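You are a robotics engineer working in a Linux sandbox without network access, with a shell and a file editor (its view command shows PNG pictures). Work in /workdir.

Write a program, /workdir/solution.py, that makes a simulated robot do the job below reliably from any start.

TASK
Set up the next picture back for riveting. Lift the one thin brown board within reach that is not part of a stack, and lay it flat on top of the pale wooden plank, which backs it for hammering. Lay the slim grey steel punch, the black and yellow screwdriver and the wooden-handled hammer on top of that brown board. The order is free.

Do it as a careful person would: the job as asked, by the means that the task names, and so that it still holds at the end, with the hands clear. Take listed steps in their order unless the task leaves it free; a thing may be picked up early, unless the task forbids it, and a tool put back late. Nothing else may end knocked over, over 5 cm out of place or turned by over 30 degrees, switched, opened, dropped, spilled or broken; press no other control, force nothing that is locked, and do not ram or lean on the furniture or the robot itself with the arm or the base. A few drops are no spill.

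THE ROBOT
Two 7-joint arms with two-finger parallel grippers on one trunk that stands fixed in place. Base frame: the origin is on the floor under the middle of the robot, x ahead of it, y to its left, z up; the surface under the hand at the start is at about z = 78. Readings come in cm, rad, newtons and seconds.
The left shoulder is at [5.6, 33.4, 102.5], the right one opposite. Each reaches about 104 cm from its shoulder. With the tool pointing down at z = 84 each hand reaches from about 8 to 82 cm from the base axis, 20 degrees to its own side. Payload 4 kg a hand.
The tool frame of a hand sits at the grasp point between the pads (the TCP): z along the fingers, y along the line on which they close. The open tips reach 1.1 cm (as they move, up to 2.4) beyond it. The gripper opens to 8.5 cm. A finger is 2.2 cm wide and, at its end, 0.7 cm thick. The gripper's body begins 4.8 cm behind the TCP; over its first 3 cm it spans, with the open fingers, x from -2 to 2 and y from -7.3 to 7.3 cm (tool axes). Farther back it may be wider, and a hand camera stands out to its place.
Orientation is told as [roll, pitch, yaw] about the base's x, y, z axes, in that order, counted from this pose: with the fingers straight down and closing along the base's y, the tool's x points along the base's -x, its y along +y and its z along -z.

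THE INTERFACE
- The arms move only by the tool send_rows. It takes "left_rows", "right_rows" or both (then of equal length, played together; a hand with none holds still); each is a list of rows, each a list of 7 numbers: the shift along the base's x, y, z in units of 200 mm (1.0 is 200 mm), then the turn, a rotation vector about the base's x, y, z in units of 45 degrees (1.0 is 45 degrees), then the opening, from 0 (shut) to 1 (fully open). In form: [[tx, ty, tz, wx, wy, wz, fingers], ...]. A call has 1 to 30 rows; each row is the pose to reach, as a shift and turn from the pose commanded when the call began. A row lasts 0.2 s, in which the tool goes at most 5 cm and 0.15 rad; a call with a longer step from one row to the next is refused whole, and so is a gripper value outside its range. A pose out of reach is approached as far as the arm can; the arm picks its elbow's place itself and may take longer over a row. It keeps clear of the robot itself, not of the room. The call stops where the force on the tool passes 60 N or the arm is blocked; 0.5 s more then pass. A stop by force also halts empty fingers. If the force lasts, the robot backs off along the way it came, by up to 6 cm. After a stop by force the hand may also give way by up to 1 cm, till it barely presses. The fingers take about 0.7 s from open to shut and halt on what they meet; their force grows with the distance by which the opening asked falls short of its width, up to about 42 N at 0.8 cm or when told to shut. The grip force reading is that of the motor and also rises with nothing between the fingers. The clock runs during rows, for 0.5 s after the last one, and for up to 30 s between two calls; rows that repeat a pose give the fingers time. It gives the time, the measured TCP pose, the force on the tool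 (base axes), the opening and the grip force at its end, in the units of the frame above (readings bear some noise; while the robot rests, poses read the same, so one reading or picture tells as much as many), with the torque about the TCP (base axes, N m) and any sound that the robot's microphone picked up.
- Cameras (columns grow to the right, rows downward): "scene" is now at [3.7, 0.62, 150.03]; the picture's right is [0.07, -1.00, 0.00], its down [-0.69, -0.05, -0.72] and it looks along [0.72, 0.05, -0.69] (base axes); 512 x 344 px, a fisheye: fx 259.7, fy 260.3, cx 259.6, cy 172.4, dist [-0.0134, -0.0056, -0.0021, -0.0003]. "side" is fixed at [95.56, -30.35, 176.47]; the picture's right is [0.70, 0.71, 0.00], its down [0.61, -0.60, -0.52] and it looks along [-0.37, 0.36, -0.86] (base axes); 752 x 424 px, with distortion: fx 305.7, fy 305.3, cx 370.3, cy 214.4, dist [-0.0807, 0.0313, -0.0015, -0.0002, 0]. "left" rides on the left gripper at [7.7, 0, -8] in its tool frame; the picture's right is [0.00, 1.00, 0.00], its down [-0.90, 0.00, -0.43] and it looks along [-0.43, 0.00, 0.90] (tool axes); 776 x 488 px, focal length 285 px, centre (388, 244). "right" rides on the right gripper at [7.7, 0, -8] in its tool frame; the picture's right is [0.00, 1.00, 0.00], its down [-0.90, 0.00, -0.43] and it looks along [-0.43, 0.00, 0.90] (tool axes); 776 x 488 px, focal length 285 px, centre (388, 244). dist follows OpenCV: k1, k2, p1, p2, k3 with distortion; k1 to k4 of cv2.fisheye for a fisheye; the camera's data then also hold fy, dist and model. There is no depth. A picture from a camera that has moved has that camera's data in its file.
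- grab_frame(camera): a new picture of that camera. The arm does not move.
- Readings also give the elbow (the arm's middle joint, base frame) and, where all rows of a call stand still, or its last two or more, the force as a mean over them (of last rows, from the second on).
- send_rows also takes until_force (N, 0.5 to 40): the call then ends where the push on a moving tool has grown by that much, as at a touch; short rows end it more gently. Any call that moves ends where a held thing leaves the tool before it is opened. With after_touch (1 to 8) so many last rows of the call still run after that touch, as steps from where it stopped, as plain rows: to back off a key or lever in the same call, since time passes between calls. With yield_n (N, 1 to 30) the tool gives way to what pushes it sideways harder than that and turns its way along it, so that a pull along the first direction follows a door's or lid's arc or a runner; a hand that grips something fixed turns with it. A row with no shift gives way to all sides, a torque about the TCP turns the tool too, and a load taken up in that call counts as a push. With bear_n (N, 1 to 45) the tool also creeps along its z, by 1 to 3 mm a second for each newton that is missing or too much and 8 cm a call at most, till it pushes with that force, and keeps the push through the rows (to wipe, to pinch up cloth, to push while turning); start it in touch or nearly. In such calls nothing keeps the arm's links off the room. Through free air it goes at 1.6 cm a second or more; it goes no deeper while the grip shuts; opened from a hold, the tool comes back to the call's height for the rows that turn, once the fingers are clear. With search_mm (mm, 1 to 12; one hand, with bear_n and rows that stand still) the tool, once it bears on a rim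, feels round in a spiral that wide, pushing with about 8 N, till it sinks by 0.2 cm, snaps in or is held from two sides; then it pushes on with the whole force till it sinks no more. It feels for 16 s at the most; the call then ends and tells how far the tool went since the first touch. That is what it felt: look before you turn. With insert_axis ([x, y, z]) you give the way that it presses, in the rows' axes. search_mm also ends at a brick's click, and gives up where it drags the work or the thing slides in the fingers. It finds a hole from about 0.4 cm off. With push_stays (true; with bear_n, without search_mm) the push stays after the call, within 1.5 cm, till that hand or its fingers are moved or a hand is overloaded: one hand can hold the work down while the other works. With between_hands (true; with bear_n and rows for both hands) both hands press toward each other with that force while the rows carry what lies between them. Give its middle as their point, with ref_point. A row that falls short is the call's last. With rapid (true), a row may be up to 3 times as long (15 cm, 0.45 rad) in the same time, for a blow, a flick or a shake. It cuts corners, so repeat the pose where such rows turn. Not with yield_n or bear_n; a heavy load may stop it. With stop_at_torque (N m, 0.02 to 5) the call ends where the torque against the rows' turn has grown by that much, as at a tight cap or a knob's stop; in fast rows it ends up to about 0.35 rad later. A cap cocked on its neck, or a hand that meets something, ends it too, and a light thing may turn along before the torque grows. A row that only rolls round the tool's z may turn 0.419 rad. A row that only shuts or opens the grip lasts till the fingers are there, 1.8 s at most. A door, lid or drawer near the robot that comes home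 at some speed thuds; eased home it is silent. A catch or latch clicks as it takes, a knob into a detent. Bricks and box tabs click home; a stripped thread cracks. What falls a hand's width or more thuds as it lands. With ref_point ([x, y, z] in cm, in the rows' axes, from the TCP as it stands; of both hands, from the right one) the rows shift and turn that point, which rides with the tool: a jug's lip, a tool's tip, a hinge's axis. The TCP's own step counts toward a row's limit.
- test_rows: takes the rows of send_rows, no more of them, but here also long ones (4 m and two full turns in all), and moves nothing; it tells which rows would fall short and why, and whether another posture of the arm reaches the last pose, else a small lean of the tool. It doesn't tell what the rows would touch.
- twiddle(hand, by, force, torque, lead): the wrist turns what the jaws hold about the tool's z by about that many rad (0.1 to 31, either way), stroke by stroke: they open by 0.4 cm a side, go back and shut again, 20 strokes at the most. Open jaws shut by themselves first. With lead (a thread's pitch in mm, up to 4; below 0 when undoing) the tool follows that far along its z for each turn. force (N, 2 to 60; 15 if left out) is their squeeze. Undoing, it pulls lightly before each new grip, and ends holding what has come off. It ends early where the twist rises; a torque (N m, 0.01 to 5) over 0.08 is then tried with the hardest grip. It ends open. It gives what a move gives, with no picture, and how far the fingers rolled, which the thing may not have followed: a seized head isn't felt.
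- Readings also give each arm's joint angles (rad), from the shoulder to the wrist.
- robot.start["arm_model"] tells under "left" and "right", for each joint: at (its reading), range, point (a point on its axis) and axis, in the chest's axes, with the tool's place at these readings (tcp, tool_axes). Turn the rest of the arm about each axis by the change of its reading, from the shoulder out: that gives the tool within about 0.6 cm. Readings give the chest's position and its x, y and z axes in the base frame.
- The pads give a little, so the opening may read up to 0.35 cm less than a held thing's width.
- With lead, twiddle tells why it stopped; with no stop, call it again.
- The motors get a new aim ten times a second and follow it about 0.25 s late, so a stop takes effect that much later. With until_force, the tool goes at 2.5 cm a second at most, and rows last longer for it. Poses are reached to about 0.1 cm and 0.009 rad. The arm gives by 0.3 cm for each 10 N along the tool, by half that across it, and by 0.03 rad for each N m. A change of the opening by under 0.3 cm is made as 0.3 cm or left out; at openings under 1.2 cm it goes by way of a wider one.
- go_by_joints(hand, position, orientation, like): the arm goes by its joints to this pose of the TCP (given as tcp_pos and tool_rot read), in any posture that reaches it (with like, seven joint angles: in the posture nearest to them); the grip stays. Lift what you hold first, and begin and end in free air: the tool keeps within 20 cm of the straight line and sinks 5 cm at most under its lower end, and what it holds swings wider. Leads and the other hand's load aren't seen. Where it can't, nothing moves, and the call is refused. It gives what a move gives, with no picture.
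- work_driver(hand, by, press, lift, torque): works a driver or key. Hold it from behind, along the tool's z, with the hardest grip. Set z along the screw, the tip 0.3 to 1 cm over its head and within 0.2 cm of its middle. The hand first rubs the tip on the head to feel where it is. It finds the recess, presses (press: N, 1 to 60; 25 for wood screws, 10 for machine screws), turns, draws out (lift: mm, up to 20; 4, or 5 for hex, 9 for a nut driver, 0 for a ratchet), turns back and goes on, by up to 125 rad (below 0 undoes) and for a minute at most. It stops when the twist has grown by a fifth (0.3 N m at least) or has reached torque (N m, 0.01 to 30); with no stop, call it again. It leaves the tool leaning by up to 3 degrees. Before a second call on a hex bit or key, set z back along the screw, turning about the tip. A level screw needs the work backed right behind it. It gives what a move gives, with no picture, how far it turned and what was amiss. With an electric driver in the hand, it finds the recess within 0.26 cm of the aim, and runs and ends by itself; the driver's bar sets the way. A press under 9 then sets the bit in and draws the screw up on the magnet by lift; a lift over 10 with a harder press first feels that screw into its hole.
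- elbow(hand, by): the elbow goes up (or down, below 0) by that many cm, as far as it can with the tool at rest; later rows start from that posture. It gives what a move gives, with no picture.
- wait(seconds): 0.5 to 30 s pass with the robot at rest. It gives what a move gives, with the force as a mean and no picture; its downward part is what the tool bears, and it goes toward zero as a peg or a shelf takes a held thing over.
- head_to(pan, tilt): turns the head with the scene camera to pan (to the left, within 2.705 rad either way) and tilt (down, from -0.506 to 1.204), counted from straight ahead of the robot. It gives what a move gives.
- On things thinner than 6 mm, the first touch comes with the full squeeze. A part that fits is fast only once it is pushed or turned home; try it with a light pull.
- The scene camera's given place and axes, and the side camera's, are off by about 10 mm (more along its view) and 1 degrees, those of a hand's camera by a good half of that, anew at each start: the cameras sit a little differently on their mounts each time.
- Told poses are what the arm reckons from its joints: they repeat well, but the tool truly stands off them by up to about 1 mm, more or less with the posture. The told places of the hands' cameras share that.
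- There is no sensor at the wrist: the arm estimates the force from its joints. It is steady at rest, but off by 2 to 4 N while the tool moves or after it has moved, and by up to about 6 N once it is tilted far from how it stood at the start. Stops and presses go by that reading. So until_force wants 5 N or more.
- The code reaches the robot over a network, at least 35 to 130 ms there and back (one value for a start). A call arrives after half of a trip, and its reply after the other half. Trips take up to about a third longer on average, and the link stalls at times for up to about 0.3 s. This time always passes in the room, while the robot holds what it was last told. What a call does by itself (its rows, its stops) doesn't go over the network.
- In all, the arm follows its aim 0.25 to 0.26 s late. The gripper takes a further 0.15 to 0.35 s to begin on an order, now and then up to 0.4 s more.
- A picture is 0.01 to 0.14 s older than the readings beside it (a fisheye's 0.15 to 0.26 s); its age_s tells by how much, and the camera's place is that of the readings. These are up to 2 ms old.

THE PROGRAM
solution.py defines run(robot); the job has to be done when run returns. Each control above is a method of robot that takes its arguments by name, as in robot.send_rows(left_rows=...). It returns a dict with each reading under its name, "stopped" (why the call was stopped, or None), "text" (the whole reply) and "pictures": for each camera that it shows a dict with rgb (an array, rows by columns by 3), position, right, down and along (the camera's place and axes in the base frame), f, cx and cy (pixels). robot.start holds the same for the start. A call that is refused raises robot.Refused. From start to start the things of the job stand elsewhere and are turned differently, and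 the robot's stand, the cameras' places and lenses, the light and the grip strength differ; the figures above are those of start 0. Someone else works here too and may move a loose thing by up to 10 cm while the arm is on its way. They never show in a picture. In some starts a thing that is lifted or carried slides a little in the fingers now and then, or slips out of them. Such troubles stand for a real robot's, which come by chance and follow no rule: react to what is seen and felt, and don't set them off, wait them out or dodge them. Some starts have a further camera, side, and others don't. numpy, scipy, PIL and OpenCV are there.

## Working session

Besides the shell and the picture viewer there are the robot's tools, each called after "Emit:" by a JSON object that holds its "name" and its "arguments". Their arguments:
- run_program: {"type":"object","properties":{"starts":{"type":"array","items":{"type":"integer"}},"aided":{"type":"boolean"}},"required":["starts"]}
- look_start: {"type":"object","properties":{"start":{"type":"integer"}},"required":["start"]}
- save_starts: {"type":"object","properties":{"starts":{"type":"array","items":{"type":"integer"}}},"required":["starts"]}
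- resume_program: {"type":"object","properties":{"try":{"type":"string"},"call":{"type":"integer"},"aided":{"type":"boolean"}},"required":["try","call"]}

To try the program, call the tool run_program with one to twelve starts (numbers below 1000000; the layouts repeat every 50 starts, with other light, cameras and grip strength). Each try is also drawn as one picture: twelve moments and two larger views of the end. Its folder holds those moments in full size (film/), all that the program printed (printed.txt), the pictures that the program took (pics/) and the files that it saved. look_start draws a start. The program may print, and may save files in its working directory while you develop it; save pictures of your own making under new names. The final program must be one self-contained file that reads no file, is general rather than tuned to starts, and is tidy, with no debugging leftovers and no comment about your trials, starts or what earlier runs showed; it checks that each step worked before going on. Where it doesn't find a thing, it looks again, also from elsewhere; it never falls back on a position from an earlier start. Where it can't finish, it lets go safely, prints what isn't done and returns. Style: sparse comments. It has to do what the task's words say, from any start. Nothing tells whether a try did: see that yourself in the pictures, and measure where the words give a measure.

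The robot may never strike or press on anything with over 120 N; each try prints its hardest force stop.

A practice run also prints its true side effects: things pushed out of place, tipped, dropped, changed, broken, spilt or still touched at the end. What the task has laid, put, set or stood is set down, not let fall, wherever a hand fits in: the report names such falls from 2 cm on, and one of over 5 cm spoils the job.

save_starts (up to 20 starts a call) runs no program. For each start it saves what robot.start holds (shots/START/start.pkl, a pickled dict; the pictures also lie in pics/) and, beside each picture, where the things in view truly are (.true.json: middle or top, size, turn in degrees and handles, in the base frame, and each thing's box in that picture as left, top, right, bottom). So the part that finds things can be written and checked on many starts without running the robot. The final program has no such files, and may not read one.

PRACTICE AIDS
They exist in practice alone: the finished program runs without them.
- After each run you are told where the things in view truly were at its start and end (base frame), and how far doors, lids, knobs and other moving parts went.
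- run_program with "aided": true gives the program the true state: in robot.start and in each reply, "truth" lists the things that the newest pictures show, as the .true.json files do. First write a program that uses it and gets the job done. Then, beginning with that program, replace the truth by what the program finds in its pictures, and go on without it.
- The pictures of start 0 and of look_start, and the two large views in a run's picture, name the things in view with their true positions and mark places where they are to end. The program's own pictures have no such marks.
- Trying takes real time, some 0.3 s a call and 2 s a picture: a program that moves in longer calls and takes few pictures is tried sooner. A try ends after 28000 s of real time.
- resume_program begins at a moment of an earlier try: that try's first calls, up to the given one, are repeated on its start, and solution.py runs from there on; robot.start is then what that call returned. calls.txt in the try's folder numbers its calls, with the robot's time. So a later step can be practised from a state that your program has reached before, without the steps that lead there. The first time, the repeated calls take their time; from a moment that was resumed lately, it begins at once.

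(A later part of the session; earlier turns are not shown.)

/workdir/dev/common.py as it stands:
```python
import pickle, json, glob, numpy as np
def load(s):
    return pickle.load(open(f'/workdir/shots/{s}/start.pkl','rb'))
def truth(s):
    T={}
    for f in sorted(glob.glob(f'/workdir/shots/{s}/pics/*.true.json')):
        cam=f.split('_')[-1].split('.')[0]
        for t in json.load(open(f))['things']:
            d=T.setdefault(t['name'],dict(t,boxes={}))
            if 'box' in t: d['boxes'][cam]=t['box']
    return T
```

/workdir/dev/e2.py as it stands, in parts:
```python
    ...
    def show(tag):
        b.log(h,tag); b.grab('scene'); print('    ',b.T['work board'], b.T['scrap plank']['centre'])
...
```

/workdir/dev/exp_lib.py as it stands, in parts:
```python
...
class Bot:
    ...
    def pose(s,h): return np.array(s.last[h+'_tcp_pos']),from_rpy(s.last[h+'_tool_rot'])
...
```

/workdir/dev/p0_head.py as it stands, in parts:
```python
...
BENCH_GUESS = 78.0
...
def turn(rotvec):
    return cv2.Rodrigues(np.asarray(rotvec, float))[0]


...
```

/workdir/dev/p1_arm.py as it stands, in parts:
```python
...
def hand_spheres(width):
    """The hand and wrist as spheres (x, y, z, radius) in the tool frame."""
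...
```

```bash
cd /workdir; cat > dev/p2_cam.py <<'E'

# ---------------------------------------------------------------- cameras

class Grid:
    """A top-down raster of the bench: rows run along x, columns along y."""

    def __init__(self, x0, x1, y0, y1, cell):
        self.x0, self.y0, self.cell = x0, y0, cell
        self.shape = int((x1 - x0) / cell), int((y1 - y0) / cell)

    @classmethod
    def around(cls, p, radius, cell):
        return cls(p[0] - radius, p[0] + radius, p[1] - radius, p[1] + radius, cell)

    def place(self, row, col, z):
        row, col = np.broadcast_arrays(row, col)
        return np.stack([self.x0 + row * self.cell, self.y0 + col * self.cell, np.full(row.shape, z)], -1)

    def points(self, z):
        return self.place(*np.indices(self.shape), z)

    def index(self, p):
        p = np.asarray(p)
        return (np.clip(np.rint((p[..., 0] - self.x0) / self.cell).astype(int), 0, self.shape[0] - 1),
                np.clip(np.rint((p[..., 1] - self.y0) / self.cell).astype(int), 0, self.shape[1] - 1))


class View:
    """A picture with its camera's pose. `mount` corrects the told pose: a shift and a turn in camera axes."""

    def __init__(self, picture, mount=np.zeros(6), arm=None):
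        self.rgb = np.ascontiguousarray(picture["rgb"])
        self.told = (np.array(picture["position"], float),
                     np.column_stack([picture[k] for k in ("right", "down", "along")]))
        self.focal = np.array([picture["f"], picture.get("fy", picture["f"])])
        self.centre = np.array([picture["cx"], picture["cy"]]) - 0.5
        self.fisheye = np.array(picture["dist"]) if picture.get("model") == "fisheye" else None
        self.hand = None if arm is None else (*arm.at, arm.gap)
        self.set_mount(mount)
        self.mask_hand()

    def set_mount(self, mount):
        self.eye = self.told[0] + self.told[1] @ mount[:3]
        self.axes = self.told[1] @ turn(mount[3:])

    def mask_hand(self):
        self.clear = np.zeros(self.rgb.shape[:2], np.uint8)
        self.clear[3:-3, 3:-3] = 1
        if self.hand is not None:
            p, rot, gap = self.hand
            balls = hand_spheres(gap)
            balls = balls[(balls[:, 2] > -9) & (balls[:, 1] != 0)]
            for side in (-1, 1):
                own = balls[balls[:, 1] * side > 0]
                for part in (own[own[:, 3] < 0.5], own[own[:, 3] > 0.5], own[np.abs(own[:, 2] + 2) < 1.5]):
                    box = np.array(list(itertools.product((-1, 1), repeat=3)))
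                    corners = (part[:, None, :3] + box * (np.minimum(part[:, None, 3:], 1.6) + 0.45)).reshape(-1, 3)
                    pixels = np.clip(self.project(p + corners @ rot.T), -2000, 2000)
                    cv2.fillConvexPoly(self.clear, cv2.convexHull(pixels.astype(np.int32)), 0)

    def project(self, points):
        c = (points - self.eye) @ self.axes
        if self.fisheye is None:
            return c[..., :2] / np.maximum(c[..., 2:], 1e-3) * self.focal + self.centre
        radius = np.maximum(np.linalg.norm(c[..., :2], axis=-1, keepdims=True), 1e-9)
        angle = np.arctan2(radius, c[..., 2:])
        return c[..., :2] / radius * angle * np.polyval([*self.fisheye[::-1], 1], angle ** 2) * self.focal + self.centre

    def rays(self, pixels):
        xy = (np.asarray(pixels, float) - self.centre) / self.focal
        if self.fisheye is not None:
            radius = np.maximum(np.linalg.norm(xy, axis=-1, keepdims=True), 1e-9)
            angle = radius
            for _ in range(5):
                angle = radius / np.polyval([*self.fisheye[::-1], 1], angle ** 2)
            xy = xy / radius * np.tan(angle)
        return np.concatenate([xy, np.ones_like(xy[..., :1])], -1) @ self.axes.T

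    def onto(self, pixels, z):
        rays = self.rays(pixels)
        return self.eye + rays * ((z - self.eye[2]) / rays[..., 2])[..., None]

    def sample(self, points, image=None):
        """The picture at a 2-D array of points, and whether each is in sight."""
        pixels = np.clip(self.project(points), -9, 2000).astype(np.float32)
        values = cv2.remap(self.rgb if image is None else image, pixels, None, cv2.INTER_LINEAR,
                           borderMode=cv2.BORDER_REPLICATE)
        return values, cv2.remap(self.clear, pixels, None, cv2.INTER_NEAREST) > 0

    def sharpness(self, points):
        """Pixels per cm of a level surface, in its most foreshortened direction."""
        away = points - self.eye
        distance = np.linalg.norm(away, axis=-1)
        return self.focal[0] * np.abs(away[..., 2]) / distance / np.maximum(away @ self.axes[:, 2], 0.3 * distance)


def log_grey(rgb):
    return np.log(cv2.cvtColor(rgb, cv2.COLOR_RGB2GRAY).astype(np.float32) + 8)


def match_bench(a, b, z, grid, reach):
    """Pixel pairs of bench details that two views both show."""
    (ia, oka), (ib, okb) = (v.sample(grid.points(z)) for v in (a, b))
    ga, gb = (cv2.GaussianBlur(log_grey(i), (0, 0), 0.8) for i in (ia, ib))
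    half, span = 11, int(reach / grid.cell)
    usable = oka & okb & (np.minimum(a.sharpness(grid.points(z)), b.sharpness(grid.points(z))) > 2.8)
    usable = cv2.erode(usable.astype(np.uint8), np.ones((2 * half + 5,) * 2), borderValue=0)
    rim = half + span + 1
    usable[:rim] = usable[-rim:] = usable[:, :rim] = usable[:, -rim:] = 0
    corners = cv2.goodFeaturesToTrack(ga, 120, 0.01, 14, mask=usable, blockSize=9)
    pairs = []
    for col, row in ([] if corners is None else corners[:, 0].astype(int)):
        patch = ga[row - half:row + half + 1, col - half:col + half + 1]
        fit = cv2.matchTemplate(gb[row - rim:row + rim + 1, col - rim:col + rim + 1], patch, cv2.TM_CCOEFF_NORMED)
        i, j = np.unravel_index(fit.argmax(), fit.shape)
        if fit[i, j] < 0.8 or not (0 < i < len(fit) - 1 and 0 < j < len(fit) - 1):
            continue
        top = fit[i - 1:i + 2, j - 1:j + 2]
        slope = np.array([top[2, 1] - top[0, 1], top[1, 2] - top[1, 0]]) / 2
        mixed = (top[2, 2] + top[0, 0] - top[0, 2] - top[2, 0]) / 4
        bend = np.array([[top[2, 1] + top[0, 1] - 2 * top[1, 1], mixed], [mixed, top[1, 2] + top[1, 0] - 2 * top[1, 1]]])
        if np.linalg.eigvalsh(bend).max() < -0.012:
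            shift = np.array([i, j]) - span - 1 - np.clip(np.linalg.solve(bend, slope), -1, 1)
            pairs.append([a.project(grid.place(row, col, z)), b.project(grid.place(row + shift[0], col + shift[1], z))])
    return np.array(pairs).reshape(-1, 2, 2)


def calibrate(views):
    """The hand camera's mounting error and the bench's height that make the views agree on the bench."""
    grid = Grid(22, 112, -56, 64, 0.15)
    x = np.array([0, 0, 0, 0, 0, 0, BENCH_GUESS])
    spread = np.array([0.6, 0.6, 0.6, 0.012, 0.012, 0.012, 1.0])
    for reach, tolerances in ((3.6, (1.0, 0.4, 0.15)), (0.6, (0.1, 0.05))):
        matches = [(a, b, match_bench(a, b, x[6], grid, reach)) for a, b in itertools.combinations(views, 2)]

        def misfit(x, tolerance):
            for view in views:
                view.set_mount(x[:6])
            gaps = np.concatenate([np.linalg.norm(a.onto(m[:, 0], x[6]) - b.onto(m[:, 1], x[6]), axis=1)
                                   for a, b, m in matches])
            return np.r_[np.sqrt(np.log1p((gaps / tolerance) ** 2)), (x - [0, 0, 0, 0, 0, 0, BENCH_GUESS]) / spread]

        for tolerance in tolerances:
            x = least_squares(misfit, x, x_scale=spread, args=(tolerance,), max_nfev=40).x
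        agreeing = np.sum(misfit(x, 0.15)[:-7] < 0.83)
    for view in views:
        view.mask_hand()
    return x[:6], x[6], agreeing

E
cat >> dev/common.py <<'E'
import cv2, types, os
def pic(path):
    j=json.load(open(path[:-4]+'.json')); j['rgb']=cv2.imread(path)[...,::-1].copy(); return j
def fake_arm(S,j,gap=8.53):
    ax=np.column_stack([j['right'],j['down'],j['along']])
    a=np.radians(25.5); C=np.array([[0,1,0],[-np.cos(a),0,-np.sin(a)],[-np.sin(a),0,np.cos(a)]]).T
    R=ax@C.T; p=np.array(j['position'])-R@np.array([7.75,0,-8.0])
    return types.SimpleNamespace(at=(p,R),gap=gap)
def build(*parts):
    src=''.join(open(f'/workdir/dev/{p}.py').read() for p in parts)
    m=types.ModuleType('S'); import sys; sys.modules['S']=m
    open('/tmp/S_%d.py'%os.getpid(),'w').write(src)
    exec(compile(src,'/tmp/S_%d.py'%os.getpid(),'exec'),m.__dict__); return m
def survey(S,run,n=7,mount=np.zeros(6)):
    fs=sorted(f for f in glob.glob(f'/workdir/runs/{run}/pics/*_right.png') if '/000_' not in f)[:n]
    return [S.View(j,mount,fake_arm(S,j)) for j in map(pic,fs)]
np.set_printoptions(precision=2,suppress=True,linewidth=170)
E
python3 - <<'E'
import sys,time; sys.path.insert(0,'dev')
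from common import *
S=build('p0_head','p1_arm','p2_cam')
for s in range(12):
    V=survey(S,f'006_start{s}'); t=time.time()
    m,z,n=S.calibrate(V); print(s,m[:3],np.degrees(m[3:]),round(z,2),n,round(time.time()-t,1))
    if s==4:
        ims=[]
        for v in V[:6]:
            im=v.rgb.copy(); im[v.clear==0,0]=140; ims.append(im)
        cv2.imwrite('dev/a.png',np.vstack([np.hstack(ims[i:i+2]) for i in (0,2,4)])[...,::-1])
E
```

```text
0 [0.42 0.2  0.8 ] [ 0.4  -0.19  0.56] 78.04 205 4.7
1 [-0.56  0.25 -0.19] [ 0.01 -0.79  0.2 ] 78.08 182 4.4
2 [-0.15 -0.08  0.61] [-0.43 -0.07 -0.84] 78.01 180 4.6
3 [-0.13 -0.56  0.43] [-0.04  0.27  0.06] 78.09 177 4.5
4 [-0.15  1.02 -0.61] [-0.46 -0.1  -0.71] 78.19 183 4.8
5 [ 0.03 -0.53 -0.1 ] [0.31 0.57 0.09] 77.71 182 4.4
6 [0.11 0.47 0.12] [-0.26 -0.66 -0.26] 78.09 207 4.4
7 [ 0.1  -0.27 -1.02] [-0.11  0.76 -0.35] 78.03 239 4.3
8 [ 0.41 -0.15  1.3 ] [ 0.39  0.06 -0.89] 78.06 219 4.2
9 [ 0.73 -0.25 -1.05] [-0.04 -0.64 -0.19] 77.9 184 4.5
10 [0.16 0.14 0.35] [ 0.02  0.1  -0.02] 78.25 198 4.7
11 [-0.45 -0.28  1.07] [-0.42  0.31 -0.38] 77.67 223 4.5
```

View /workdir/dev/a.png

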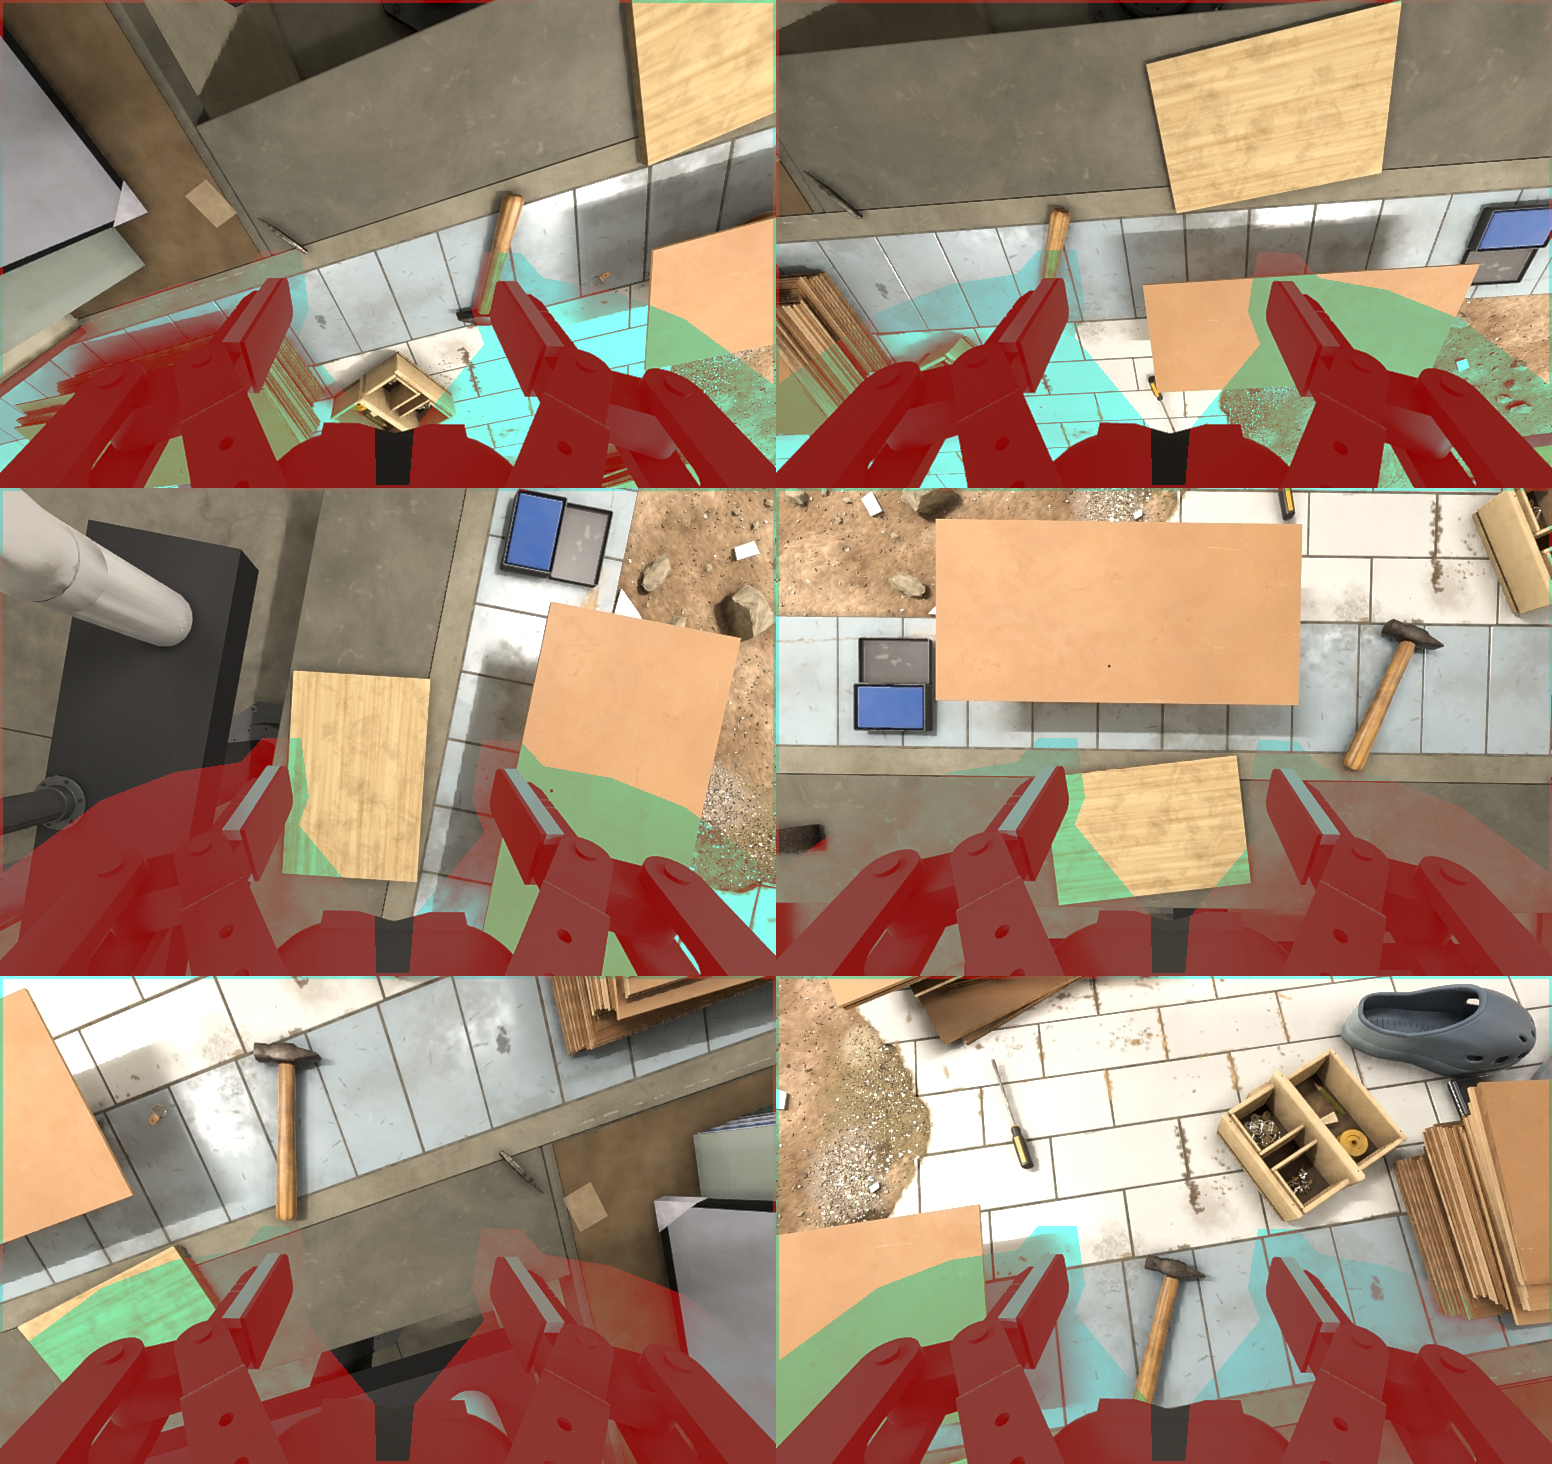

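```bash
cd /workdir/dev && ls -la && cat p0_head.py p1_arm.py
```

```text
total 15816
drwxr-xr-x 2 agent agent    4096 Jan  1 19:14 .
drwxr-xr-x 7 agent agent    4096 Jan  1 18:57 ..
-rw-r--r-- 1 agent agent 3017857 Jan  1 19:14 a.png
-rw-r--r-- 1 agent agent 2069513 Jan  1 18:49 b.png
-rw-r--r-- 1 agent agent    1402 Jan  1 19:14 common.py
-rw-r--r-- 1 agent agent     968 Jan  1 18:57 e1.py
-rw-r--r-- 1 agent agent    1289 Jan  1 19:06 e2.py
-rw-r--r-- 1 agent agent     952 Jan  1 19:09 e3.py
-rw-r--r-- 1 agent agent    1101 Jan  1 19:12 e4.py
-rw-r--r-- 1 agent agent    2154 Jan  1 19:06 exp_lib.py
-rw-r--r-- 1 agent agent    2007 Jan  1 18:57 kin0.py
-rw-r--r-- 1 agent agent     638 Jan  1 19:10 mont.py
-rw-r--r-- 1 agent agent    1631 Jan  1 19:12 p0_head.py
-rw-r--r-- 1 agent agent    6457 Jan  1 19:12 p1_arm.py
-rw-r--r-- 1 agent agent    7557 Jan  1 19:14 p2_cam.py
-rw-r--r-- 1 agent agent 3276366 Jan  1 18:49 scene_0.png
-rw-r--r-- 1 agent agent 3428181 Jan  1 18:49 scene_12.png
-rw-r--r-- 1 agent agent 3304859 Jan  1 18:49 scene_24.png
-rw-r--r-- 1 agent agent 1031044 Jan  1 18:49 scene_36.png
"""Lay the loose brown board on the plank, then the punch, screwdriver and hammer on the board.

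Lengths are in cm and angles in rad, in the robot's base frame.
"""
import itertools
from dataclasses import dataclass, replace

import cv2
import numpy as np
from scipy import ndimage
from scipy.optimize import least_squares
from scipy.spatial.transform import Rotation

UP = np.array([0.0, 0.0, 1.0])
DOWN = np.diag([-1.0, 1.0, -1.0])
DEG = np.pi / 180
BENCH_GUESS = 78.0
FULL_OPEN = 8.54


class Trouble(Exception):
    """A step did not work."""


# ---------------------------------------------------------------- geometry

def unit(v):
    return np.asarray(v, float) / np.linalg.norm(v)


def wrap(angle, period=2 * np.pi):
    return (angle + period / 2) % period - period / 2


def heading(angle):
    return np.array([np.cos(angle), np.sin(angle), 0.0])


def bearing(v):
    return np.arctan2(v[1], v[0])


def turn(rotvec):
    return cv2.Rodrigues(np.asarray(rotvec, float))[0]


def turn_of(matrix):
    return Rotation.from_matrix(matrix).as_rotvec()


def aim(azimuth, lean=0.0):
    """Tool axes with level jaws: the camera stands out, and the fingers lean, toward the azimuth."""
    out = heading(azimuth)
    z = out * np.sin(lean) - UP * np.cos(lean)
    x = out * np.cos(lean) + UP * np.sin(lean)
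    return np.column_stack([x, np.cross(z, x), z])


def straight(p0, r0, p1, r1, step=3.5, swing=0.12):
    w = turn_of(r1 @ r0.T)
    n = int(max(1, np.ceil(np.linalg.norm(p1 - p0) / step), np.ceil(np.linalg.norm(w) / swing)))
    return [(p0 + (p1 - p0) * i / n, turn(w * i / n) @ r0) for i in range(1, n + 1)]


# ---------------------------------------------------------------- the arm

def tip_depth(width):
    """How far the finger tips reach beyond the TCP at this opening."""
    return np.sqrt(5.75 ** 2 - (3.7 - (FULL_OPEN - width) / 2) ** 2) - 3.3


def hand_spheres(width):
    """The hand and wrist as spheres (x, y, z, radius) in the tool frame."""
    tip, half = tip_depth(width), width / 2
    knuckle = np.array([np.interp(width, [0, 4, FULL_OPEN], [5.5, 6.05, 6.2]),
                        np.interp(width, [0, 4, FULL_OPEN], [-6.35, -7.3, -8.7])])
    joint = np.array([half + 2.55, tip - 5.1])
    balls = []
    for side in (-1, 1):
        for x in (-0.75, 0.75):
            balls += [(x, side * (half + 0.35), tip - d, 0.35) for d in (0.3, 1.2, 2.2, 3.3)]
            balls.append((x * 1.7, side * (half + 0.8), tip - 4.5, 0.7))
            for s in (0, 0.5, 1):
                y, z = joint + s * (knuckle - joint)
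                balls.append((x, side * y, z, 0.7))
        balls.append((0, side * 2.4, -8.0, 2.3))
        balls.append((5.3, side * 2.6, -15.5, 2.4))
    balls += [(8.1, 0, -9.9, 2.0), (-4.0, 0, -10.1, 2.4), (0, 0, -31.0, 5.6)]
    balls += [(0, 0, z, 4.0) for z in (-13.0, -17.0, -21.0, -25.0)]
    return np.array(balls)


class Arm:
    def __init__(self, robot, hand):
        self.robot, self.hand = robot, hand
        model = robot.start["arm_model"][hand]
        chest = np.array(robot.start["chest axes"]).T
        origin = np.array(robot.start["chest position"])
        self.q0 = np.array(model["at"])
        self.low, self.high = np.array(model["range"]).T
        self.points = np.array(model["point"]) @ chest.T + origin
        self.axes = np.array([unit(a) for a in np.array(model["axis"]) @ chest.T])
        self.tcp0 = chest @ np.array(model["tcp"]) + origin
        self.tool0 = chest @ np.array(model["tool_axes"]).T
        tcp, self.upright, joints, axes = self.forward(np.zeros(7))
        self.shoulder = np.array([joints[0, 0], joints[0, 1], joints[1, 2]])
        self.upper, self.fore, self.wrist = np.diff([joints[1, 2], joints[3, 2], joints[5, 2], tcp[2]])
        self.signs = np.sign(axes[:, 1] + axes[:, 2])
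        self.width = robot.start[hand + "_grip_width"]
        self.note(robot.start)

    def forward(self, q):
        rot, shift, points, axes = np.eye(3), np.zeros(3), [], []
        for point, axis, angle in zip(self.points, self.axes, q - self.q0):
            points.append(rot @ point + shift)
            axes.append(rot @ axis)
            step = turn(axis * angle)
            shift = shift + rot @ (point - step @ point)
            rot = rot @ step
        return rot @ self.tcp0 + shift, rot @ self.tool0, np.array(points), np.array(axes)

    def posture(self, p, rot, like=None, slack=1.0):
        """Elbow-up joint angles for a pose, or None if it is not well within the joints' ranges."""
        to_wrist = p - self.wrist * rot[:, 2] - self.shoulder
        span = np.linalg.norm(to_wrist)
        if not 27.5 <= span <= self.upper + self.fore - slack:
            return None
        bend = np.arccos((span ** 2 - self.upper ** 2 - self.fore ** 2) / (2 * self.upper * self.fore))
        swing = bearing(to_wrist)
        drop = np.arccos(to_wrist[2] / span) - np.arcsin(self.fore * np.sin(bend) / span)
        m = turn([0, -drop - bend, 0]) @ turn([0, 0, -swing]) @ rot @ self.upright.T
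        roll = np.arctan2(m[1, 2], m[0, 2])
        total = np.arctan2(m[1, 0] - m[0, 1], m[0, 0] + m[1, 1])
        flex = np.arccos(np.clip(m[2, 2], -1, 1))
        options = [wrap(self.signs * [swing, drop, 0, bend, a, b, total - a])
                   for a, b in ((roll, flex), (roll + np.pi, -flex))]
        margin = np.array([0.2, 0.2, 0.2, 0, 0.3, 0.1, 0.2])
        options = [q for q in options if np.all((q > self.low + margin) & (q < self.high - margin))]
        like = np.array([0, 0, 0, 0, 0, 1.0, 0]) if like is None else like
        return min(options, key=lambda q: np.sum((q - like)[4:] ** 2 * [2, 2, 1]), default=None)

    def note(self, reply, goal=None):
        """Keep a reply's readings, and tell whether the hand arrived at the goal."""
        read = lambda name: np.array(reply[f"{self.hand}_{name}"])
        self.q, self.force, self.torque = read("joint angles"), read("wrist_force"), read("torque")
        self.gap = float(read("grip_width"))
        self.at = read("tcp_pos"), Rotation.from_euler("xyz", read("tool_rot")).as_matrix() @ DOWN
        self.p, self.rot = self.at
        if goal is None or reply["stopped"]:
            return False
        if np.linalg.norm(goal[0] - self.p) > 0.7 or np.linalg.norm(turn_of(goal[1] @ self.rot.T)) > 0.07:
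            return False
        self.p, self.rot = goal
        return True

    def play(self, poses, width=None, **options):
        if width is not None:
            self.width = width
        opening = float(np.clip(self.width / FULL_OPEN, 0, 1))
        for first in range(0, len(poses), 30):
            part = poses[first:first + 30]
            rows = [[*((p - self.p) / 20).tolist(), *(turn_of(r @ self.rot.T) / (45 * DEG)).tolist(), opening]
                    for p, r in part]
            if not self.note(self.robot.send_rows(**{self.hand + "_rows": rows}, **options), part[-1]):
                return False
        return True

    def line(self, p, rot=None, step=3.5, swing=0.12, **options):
        rot = self.rot if rot is None else rot
        return self.play(straight(self.p, self.rot, np.asarray(p, float), rot, step, swing), **options)

    def grip(self, width):
        self.play([(self.p, self.rot)] * 3, width)

    def joint_path(self, q, p, rot, step=4.0, swing=0.13):
        """Poses along an even turn of the joints from here to q, bent to end exactly at the pose."""
        s = np.linspace(0, 1, int(np.abs(q - self.q).max() / 0.02) + 3)
        raw = [self.forward(self.q + (q - self.q) * k)[:2] for k in s]
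        (p0, r0), (p1, r1) = raw[0], raw[-1]
        w0, w1 = turn_of(self.rot @ r0.T), turn_of(rot @ r1.T)
        fine = [(a + (self.p - p0) * (1 - k) + (p - p1) * k, turn(w0 * (1 - k) + w1 * k) @ r)
                for k, (a, r) in zip(s, raw)]
        poses, last = [], fine[0]
        for before, (a, r) in zip(fine, fine[1:]):
            if np.linalg.norm(a - last[0]) > step or np.linalg.norm(turn_of(r @ last[1].T)) > swing:
                poses.append(before)
                last = before
        return poses + [(p, rot)]
```

```bash
cd /workdir/dev && cat p2_cam.py common.py e4.py exp_lib.py; nproc; ls /workdir /workdir/runs
```

```text
# ---------------------------------------------------------------- cameras

class Grid:
    """A top-down raster of the bench: rows run along x, columns along y."""

    def __init__(self, x0, x1, y0, y1, cell):
        self.x0, self.y0, self.cell = x0, y0, cell
        self.shape = int((x1 - x0) / cell), int((y1 - y0) / cell)

    @classmethod
    def around(cls, p, radius, cell):
        return cls(p[0] - radius, p[0] + radius, p[1] - radius, p[1] + radius, cell)

    def place(self, row, col, z):
        row, col = np.broadcast_arrays(row, col)
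        return np.stack([self.x0 + row * self.cell, self.y0 + col * self.cell, np.full(row.shape, z)], -1)

    def points(self, z):
        return self.place(*np.indices(self.shape), z)

    def index(self, p):
        p = np.asarray(p)
        return (np.clip(np.rint((p[..., 0] - self.x0) / self.cell).astype(int), 0, self.shape[0] - 1),
                np.clip(np.rint((p[..., 1] - self.y0) / self.cell).astype(int), 0, self.shape[1] - 1))


class View:
    """A picture with its camera's pose. `mount` corrects the told pose: a shift and a turn in camera axes."""

    def __init__(self, picture, mount=np.zeros(6), arm=None):
        self.rgb = np.ascontiguousarray(picture["rgb"])
        self.told = (np.array(picture["position"], float),
                     np.column_stack([picture[k] for k in ("right", "down", "along")]))
        self.focal = np.array([picture["f"], picture.get("fy", picture["f"])])
        self.centre = np.array([picture["cx"], picture["cy"]]) - 0.5
        self.fisheye = np.array(picture["dist"]) if picture.get("model") == "fisheye" else None
        self.hand = None if arm is None else (*arm.at, arm.gap)
        self.set_mount(mount)
        self.mask_hand()

    def set_mount(self, mount):
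        self.eye = self.told[0] + self.told[1] @ mount[:3]
        self.axes = self.told[1] @ turn(mount[3:])

    def mask_hand(self):
        self.clear = np.zeros(self.rgb.shape[:2], np.uint8)
        self.clear[3:-3, 3:-3] = 1
        if self.hand is not None:
            p, rot, gap = self.hand
            balls = hand_spheres(gap)
            balls = balls[(balls[:, 2] > -9) & (balls[:, 1] != 0)]
            for side in (-1, 1):
                own = balls[balls[:, 1] * side > 0]
                for part in (own[own[:, 3] < 0.5], own[own[:, 3] > 0.5], own[np.abs(own[:, 2] + 2) < 1.5]):
                    box = np.array(list(itertools.product((-1, 1), repeat=3)))
                    corners = (part[:, None, :3] + box * (np.minimum(part[:, None, 3:], 1.6) + 0.45)).reshape(-1, 3)
                    pixels = np.clip(self.project(p + corners @ rot.T), -2000, 2000)
                    cv2.fillConvexPoly(self.clear, cv2.convexHull(pixels.astype(np.int32)), 0)

    def project(self, points):
        c = (points - self.eye) @ self.axes
        if self.fisheye is None:
            return c[..., :2] / np.maximum(c[..., 2:], 1e-3) * self.focal + self.centre
        radius = np.maximum(np.linalg.norm(c[..., :2], axis=-1, keepdims=True), 1e-9)
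        angle = np.arctan2(radius, c[..., 2:])
        return c[..., :2] / radius * angle * np.polyval([*self.fisheye[::-1], 1], angle ** 2) * self.focal + self.centre

    def rays(self, pixels):
        xy = (np.asarray(pixels, float) - self.centre) / self.focal
        if self.fisheye is not None:
            radius = np.maximum(np.linalg.norm(xy, axis=-1, keepdims=True), 1e-9)
            angle = radius
            for _ in range(5):
                angle = radius / np.polyval([*self.fisheye[::-1], 1], angle ** 2)
            xy = xy / radius * np.tan(angle)
        return np.concatenate([xy, np.ones_like(xy[..., :1])], -1) @ self.axes.T

    def onto(self, pixels, z):
        rays = self.rays(pixels)
        return self.eye + rays * ((z - self.eye[2]) / rays[..., 2])[..., None]

    def sample(self, points, image=None):
        """The picture at a 2-D array of points, and whether each is in sight."""
        pixels = np.clip(self.project(points), -9, 2000).astype(np.float32)
        values = cv2.remap(self.rgb if image is None else image, pixels, None, cv2.INTER_LINEAR,
                           borderMode=cv2.BORDER_REPLICATE)
        return values, cv2.remap(self.clear, pixels, None, cv2.INTER_NEAREST) > 0

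    def sharpness(self, points):
        """Pixels per cm of a level surface, in its most foreshortened direction."""
        away = points - self.eye
        distance = np.linalg.norm(away, axis=-1)
        return self.focal[0] * np.abs(away[..., 2]) / distance / np.maximum(away @ self.axes[:, 2], 0.3 * distance)


def log_grey(rgb):
    return np.log(cv2.cvtColor(rgb, cv2.COLOR_RGB2GRAY).astype(np.float32) + 8)


def match_bench(a, b, z, grid, reach):
    """Pixel pairs of bench details that two views both show."""
    (ia, oka), (ib, okb) = (v.sample(grid.points(z)) for v in (a, b))
    ga, gb = (cv2.GaussianBlur(log_grey(i), (0, 0), 0.8) for i in (ia, ib))
    half, span = 11, int(reach / grid.cell)
    usable = oka & okb & (np.minimum(a.sharpness(grid.points(z)), b.sharpness(grid.points(z))) > 2.8)
    usable = cv2.erode(usable.astype(np.uint8), np.ones((2 * half + 5,) * 2), borderValue=0)
    rim = half + span + 1
    usable[:rim] = usable[-rim:] = usable[:, :rim] = usable[:, -rim:] = 0
    corners = cv2.goodFeaturesToTrack(ga, 120, 0.01, 14, mask=usable, blockSize=9)
    pairs = []
    for col, row in ([] if corners is None else corners[:, 0].astype(int)):
        patch = ga[row - half:row + half + 1, col - half:col + half + 1]
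        fit = cv2.matchTemplate(gb[row - rim:row + rim + 1, col - rim:col + rim + 1], patch, cv2.TM_CCOEFF_NORMED)
        i, j = np.unravel_index(fit.argmax(), fit.shape)
        if fit[i, j] < 0.8 or not (0 < i < len(fit) - 1 and 0 < j < len(fit) - 1):
            continue
        top = fit[i - 1:i + 2, j - 1:j + 2]
        slope = np.array([top[2, 1] - top[0, 1], top[1, 2] - top[1, 0]]) / 2
        mixed = (top[2, 2] + top[0, 0] - top[0, 2] - top[2, 0]) / 4
        bend = np.array([[top[2, 1] + top[0, 1] - 2 * top[1, 1], mixed], [mixed, top[1, 2] + top[1, 0] - 2 * top[1, 1]]])
        if np.linalg.eigvalsh(bend).max() < -0.012:
            shift = np.array([i, j]) - span - 1 - np.clip(np.linalg.solve(bend, slope), -1, 1)
            pairs.append([a.project(grid.place(row, col, z)), b.project(grid.place(row + shift[0], col + shift[1], z))])
    return np.array(pairs).reshape(-1, 2, 2)


def calibrate(views):
    """The hand camera's mounting error and the bench's height that make the views agree on the bench."""
    grid = Grid(22, 112, -56, 64, 0.15)
    x = np.array([0, 0, 0, 0, 0, 0, BENCH_GUESS])
    spread = np.array([0.6, 0.6, 0.6, 0.012, 0.012, 0.012, 1.0])
    for reach, tolerances in ((3.6, (1.0, 0.4, 0.15)), (0.6, (0.1, 0.05))):
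        matches = [(a, b, match_bench(a, b, x[6], grid, reach)) for a, b in itertools.combinations(views, 2)]

        def misfit(x, tolerance):
            for view in views:
                view.set_mount(x[:6])
            gaps = np.concatenate([np.linalg.norm(a.onto(m[:, 0], x[6]) - b.onto(m[:, 1], x[6]), axis=1)
                                   for a, b, m in matches])
            return np.r_[np.sqrt(np.log1p((gaps / tolerance) ** 2)), (x - [0, 0, 0, 0, 0, 0, BENCH_GUESS]) / spread]

        for tolerance in tolerances:
            x = least_squares(misfit, x, x_scale=spread, args=(tolerance,), max_nfev=40).x
        agreeing = np.sum(misfit(x, 0.15)[:-7] < 0.83)
    for view in views:
        view.mask_hand()
    return x[:6], x[6], agreeing

import pickle, json, glob, numpy as np
def load(s):
    return pickle.load(open(f'/workdir/shots/{s}/start.pkl','rb'))
def truth(s):
    T={}
    for f in sorted(glob.glob(f'/workdir/shots/{s}/pics/*.true.json')):
        cam=f.split('_')[-1].split('.')[0]
        for t in json.load(open(f))['things']:
            d=T.setdefault(t['name'],dict(t,boxes={}))
            if 'box' in t: d['boxes'][cam]=t['box']
    return T
import cv2, types, os
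def pic(path):
    j=json.load(open(path[:-4]+'.json')); j['rgb']=cv2.imread(path)[...,::-1].copy(); return j
def fake_arm(S,j,gap=8.53):
    ax=np.column_stack([j['right'],j['down'],j['along']])
    a=np.radians(25.5); C=np.array([[0,1,0],[-np.cos(a),0,-np.sin(a)],[-np.sin(a),0,np.cos(a)]]).T
    R=ax@C.T; p=np.array(j['position'])-R@np.array([7.75,0,-8.0])
    return types.SimpleNamespace(at=(p,R),gap=gap)
def build(*parts):
    src=''.join(open(f'/workdir/dev/{p}.py').read() for p in parts)
    m=types.ModuleType('S'); import sys; sys.modules['S']=m
    open('/tmp/S_%d.py'%os.getpid(),'w').write(src)
    exec(compile(src,'/tmp/S_%d.py'%os.getpid(),'exec'),m.__dict__); return m
def survey(S,run,n=7,mount=np.zeros(6)):
    fs=sorted(f for f in glob.glob(f'/workdir/runs/{run}/pics/*_right.png') if '/000_' not in f)[:n]
    return [S.View(j,mount,fake_arm(S,j)) for j in map(pic,fs)]
np.set_printoptions(precision=2,suppress=True,linewidth=170)
import time
def run(robot):
    L,R=Arm(robot,'left'),Arm(robot,'right')
    robot.head_to(pan=0.05,tilt=0.93)
    a=bearing(L.p-L.shoulder); b=60*DEG; r0=np.hypot(*(L.p-L.shoulder)[:2])
    n=int(abs(b-a)/0.1)+4; p0,rot0=L.p,L.rot
    P=[(np.r_[(L.shoulder+heading(a+(b-a)*s)*(r0+(35-r0)*s))[:2],p0[2]+(113-p0[2])*s],turn(UP*(b-a)*s)@rot0) for s in np.linspace(0,1,n+1)[1:]]
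    print('park',L.play(P),L.q)
    R.line(R.p+[0,0,112-R.p[2]])
    t=time.time(); r=robot.elbow(hand='right',by=20); R.note(r); print(R.q,r['right_elbow'],r['time_s'],time.time()-t)
    views=[((42,-32,110),160,0),((46,0,112),175,0),((46,20,110),100,25),((55,12,112),0,25),((50,-32,110),-20,15),((72,-24,108),-10,35),((82,-2,108),15,45)]
    for p,az,lean in views:
        p=np.array(p,float); rot=aim(az*DEG,lean*DEG)
        q=R.posture(p,rot,R.q)
        if q is None: print('no',p); continue
        t=time.time()
        ok=R.play(R.joint_path(q,p,rot))
        print(p,ok,np.round(q,2),R.q,round(time.time()-t,1))
        robot.grab_frame(camera='right')
        if az in (160,-20): robot.grab_frame(camera='scene')
import time
class Bot:
    def __init__(s,robot):
        s.r=robot; s.last=robot.start; s.kin={h:Kin(robot.start,h) for h in('left','right')}; s.open={'left':1.0,'right':1.0}
        s.T={}
        s.take(robot.start)
    def take(s,r):
        s.last=r
        for t in r.get('truth',[]) or []: s.T[t['name']]=t
        return r
    def pose(s,h): return np.array(s.last[h+'_tcp_pos']),from_rpy(s.last[h+'_tool_rot'])
    def q(s,h): return np.array(s.last[h+'_joint angles'])
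    def log(s,h,tag=''):
        L=s.last; print(tag,'t',L['time_s'],L[h+'_tcp_pos'],L[h+'_tool_rot'],'F',L[h+'_wrist_force'],'T',L[h+'_torque'],'w',L[h+'_grip_width'],L[h+'_finger_force'],'q',L[h+'_joint angles'],L['stopped'],list(L.get('pictures',{})))
    def rows(s,h,poses,**kw):
        p0,R0=s.pose(h)
        rows=[[*((p-p0)/20),*(rotvec(R@R0.T)/(np.pi/4)),o] for p,R,o in poses]
        s.open[h]=poses[-1][2]
        return s.take(s.r.send_rows(**{h+'_rows':[[float(x) for x in r] for r in rows]},**kw))
    def move(s,h,p=None,R=None,o=None,step=3.0,turn=0.1,hold=0,**kw):
        p0,R0=s.pose(h); p=p0 if p is None else np.array(p,float); R=R0 if R is None else R
        o0=s.open[h]; o=o0 if o is None else o
        w=rotvec(R@R0.T); n=int(max(1,np.ceil(np.linalg.norm(p-p0)/step),np.ceil(np.linalg.norm(w)/turn)))
        P=[(p0+(p-p0)*i/n,rv(w*i/n)@R0,o) for i in range(1,n+1)]; P+=[P[-1]]*hold
        for i in range(0,len(P),30):
            r=s.rows(h,P[i:i+30],**kw)
            if r['stopped']: break
        return r
    def joints(s,h,p,R,like):
        q=s.kin[h].ik(np.array(p,float),R,like)
        return s.take(s.r.go_by_joints(hand=h,position=[float(x) for x in p],orientation=[float(x) for x in to_rpy(R)],like=[float(x) for x in (q if q is not None else like)]))
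    def grab(s,c):
        return s.take({**s.last,**s.r.grab_frame(camera=c)})
def aim(az,el,up=1):
    a,e=np.radians(az),np.radians(el)
    z=np.array([np.cos(a)*np.cos(e),np.sin(a)*np.cos(e),-np.sin(e)])
    return frame(z,[0,0,up])
def tipz(w): return -3.3+np.sqrt(5.75**2-(3.7-(8.54-w)/2)**2)
def dirv(az): return np.array([np.cos(np.radians(az)),np.sin(np.radians(az)),0])
2
/workdir:
dev
pics
runs
shots
solution.py
start0

/workdir/runs:
003_start1
004_start1
005_start27
006_start0
006_start1
006_start10
006_start11
006_start2
006_start3
006_start4
006_start5
006_start6
006_start7
006_start8
006_start9
```

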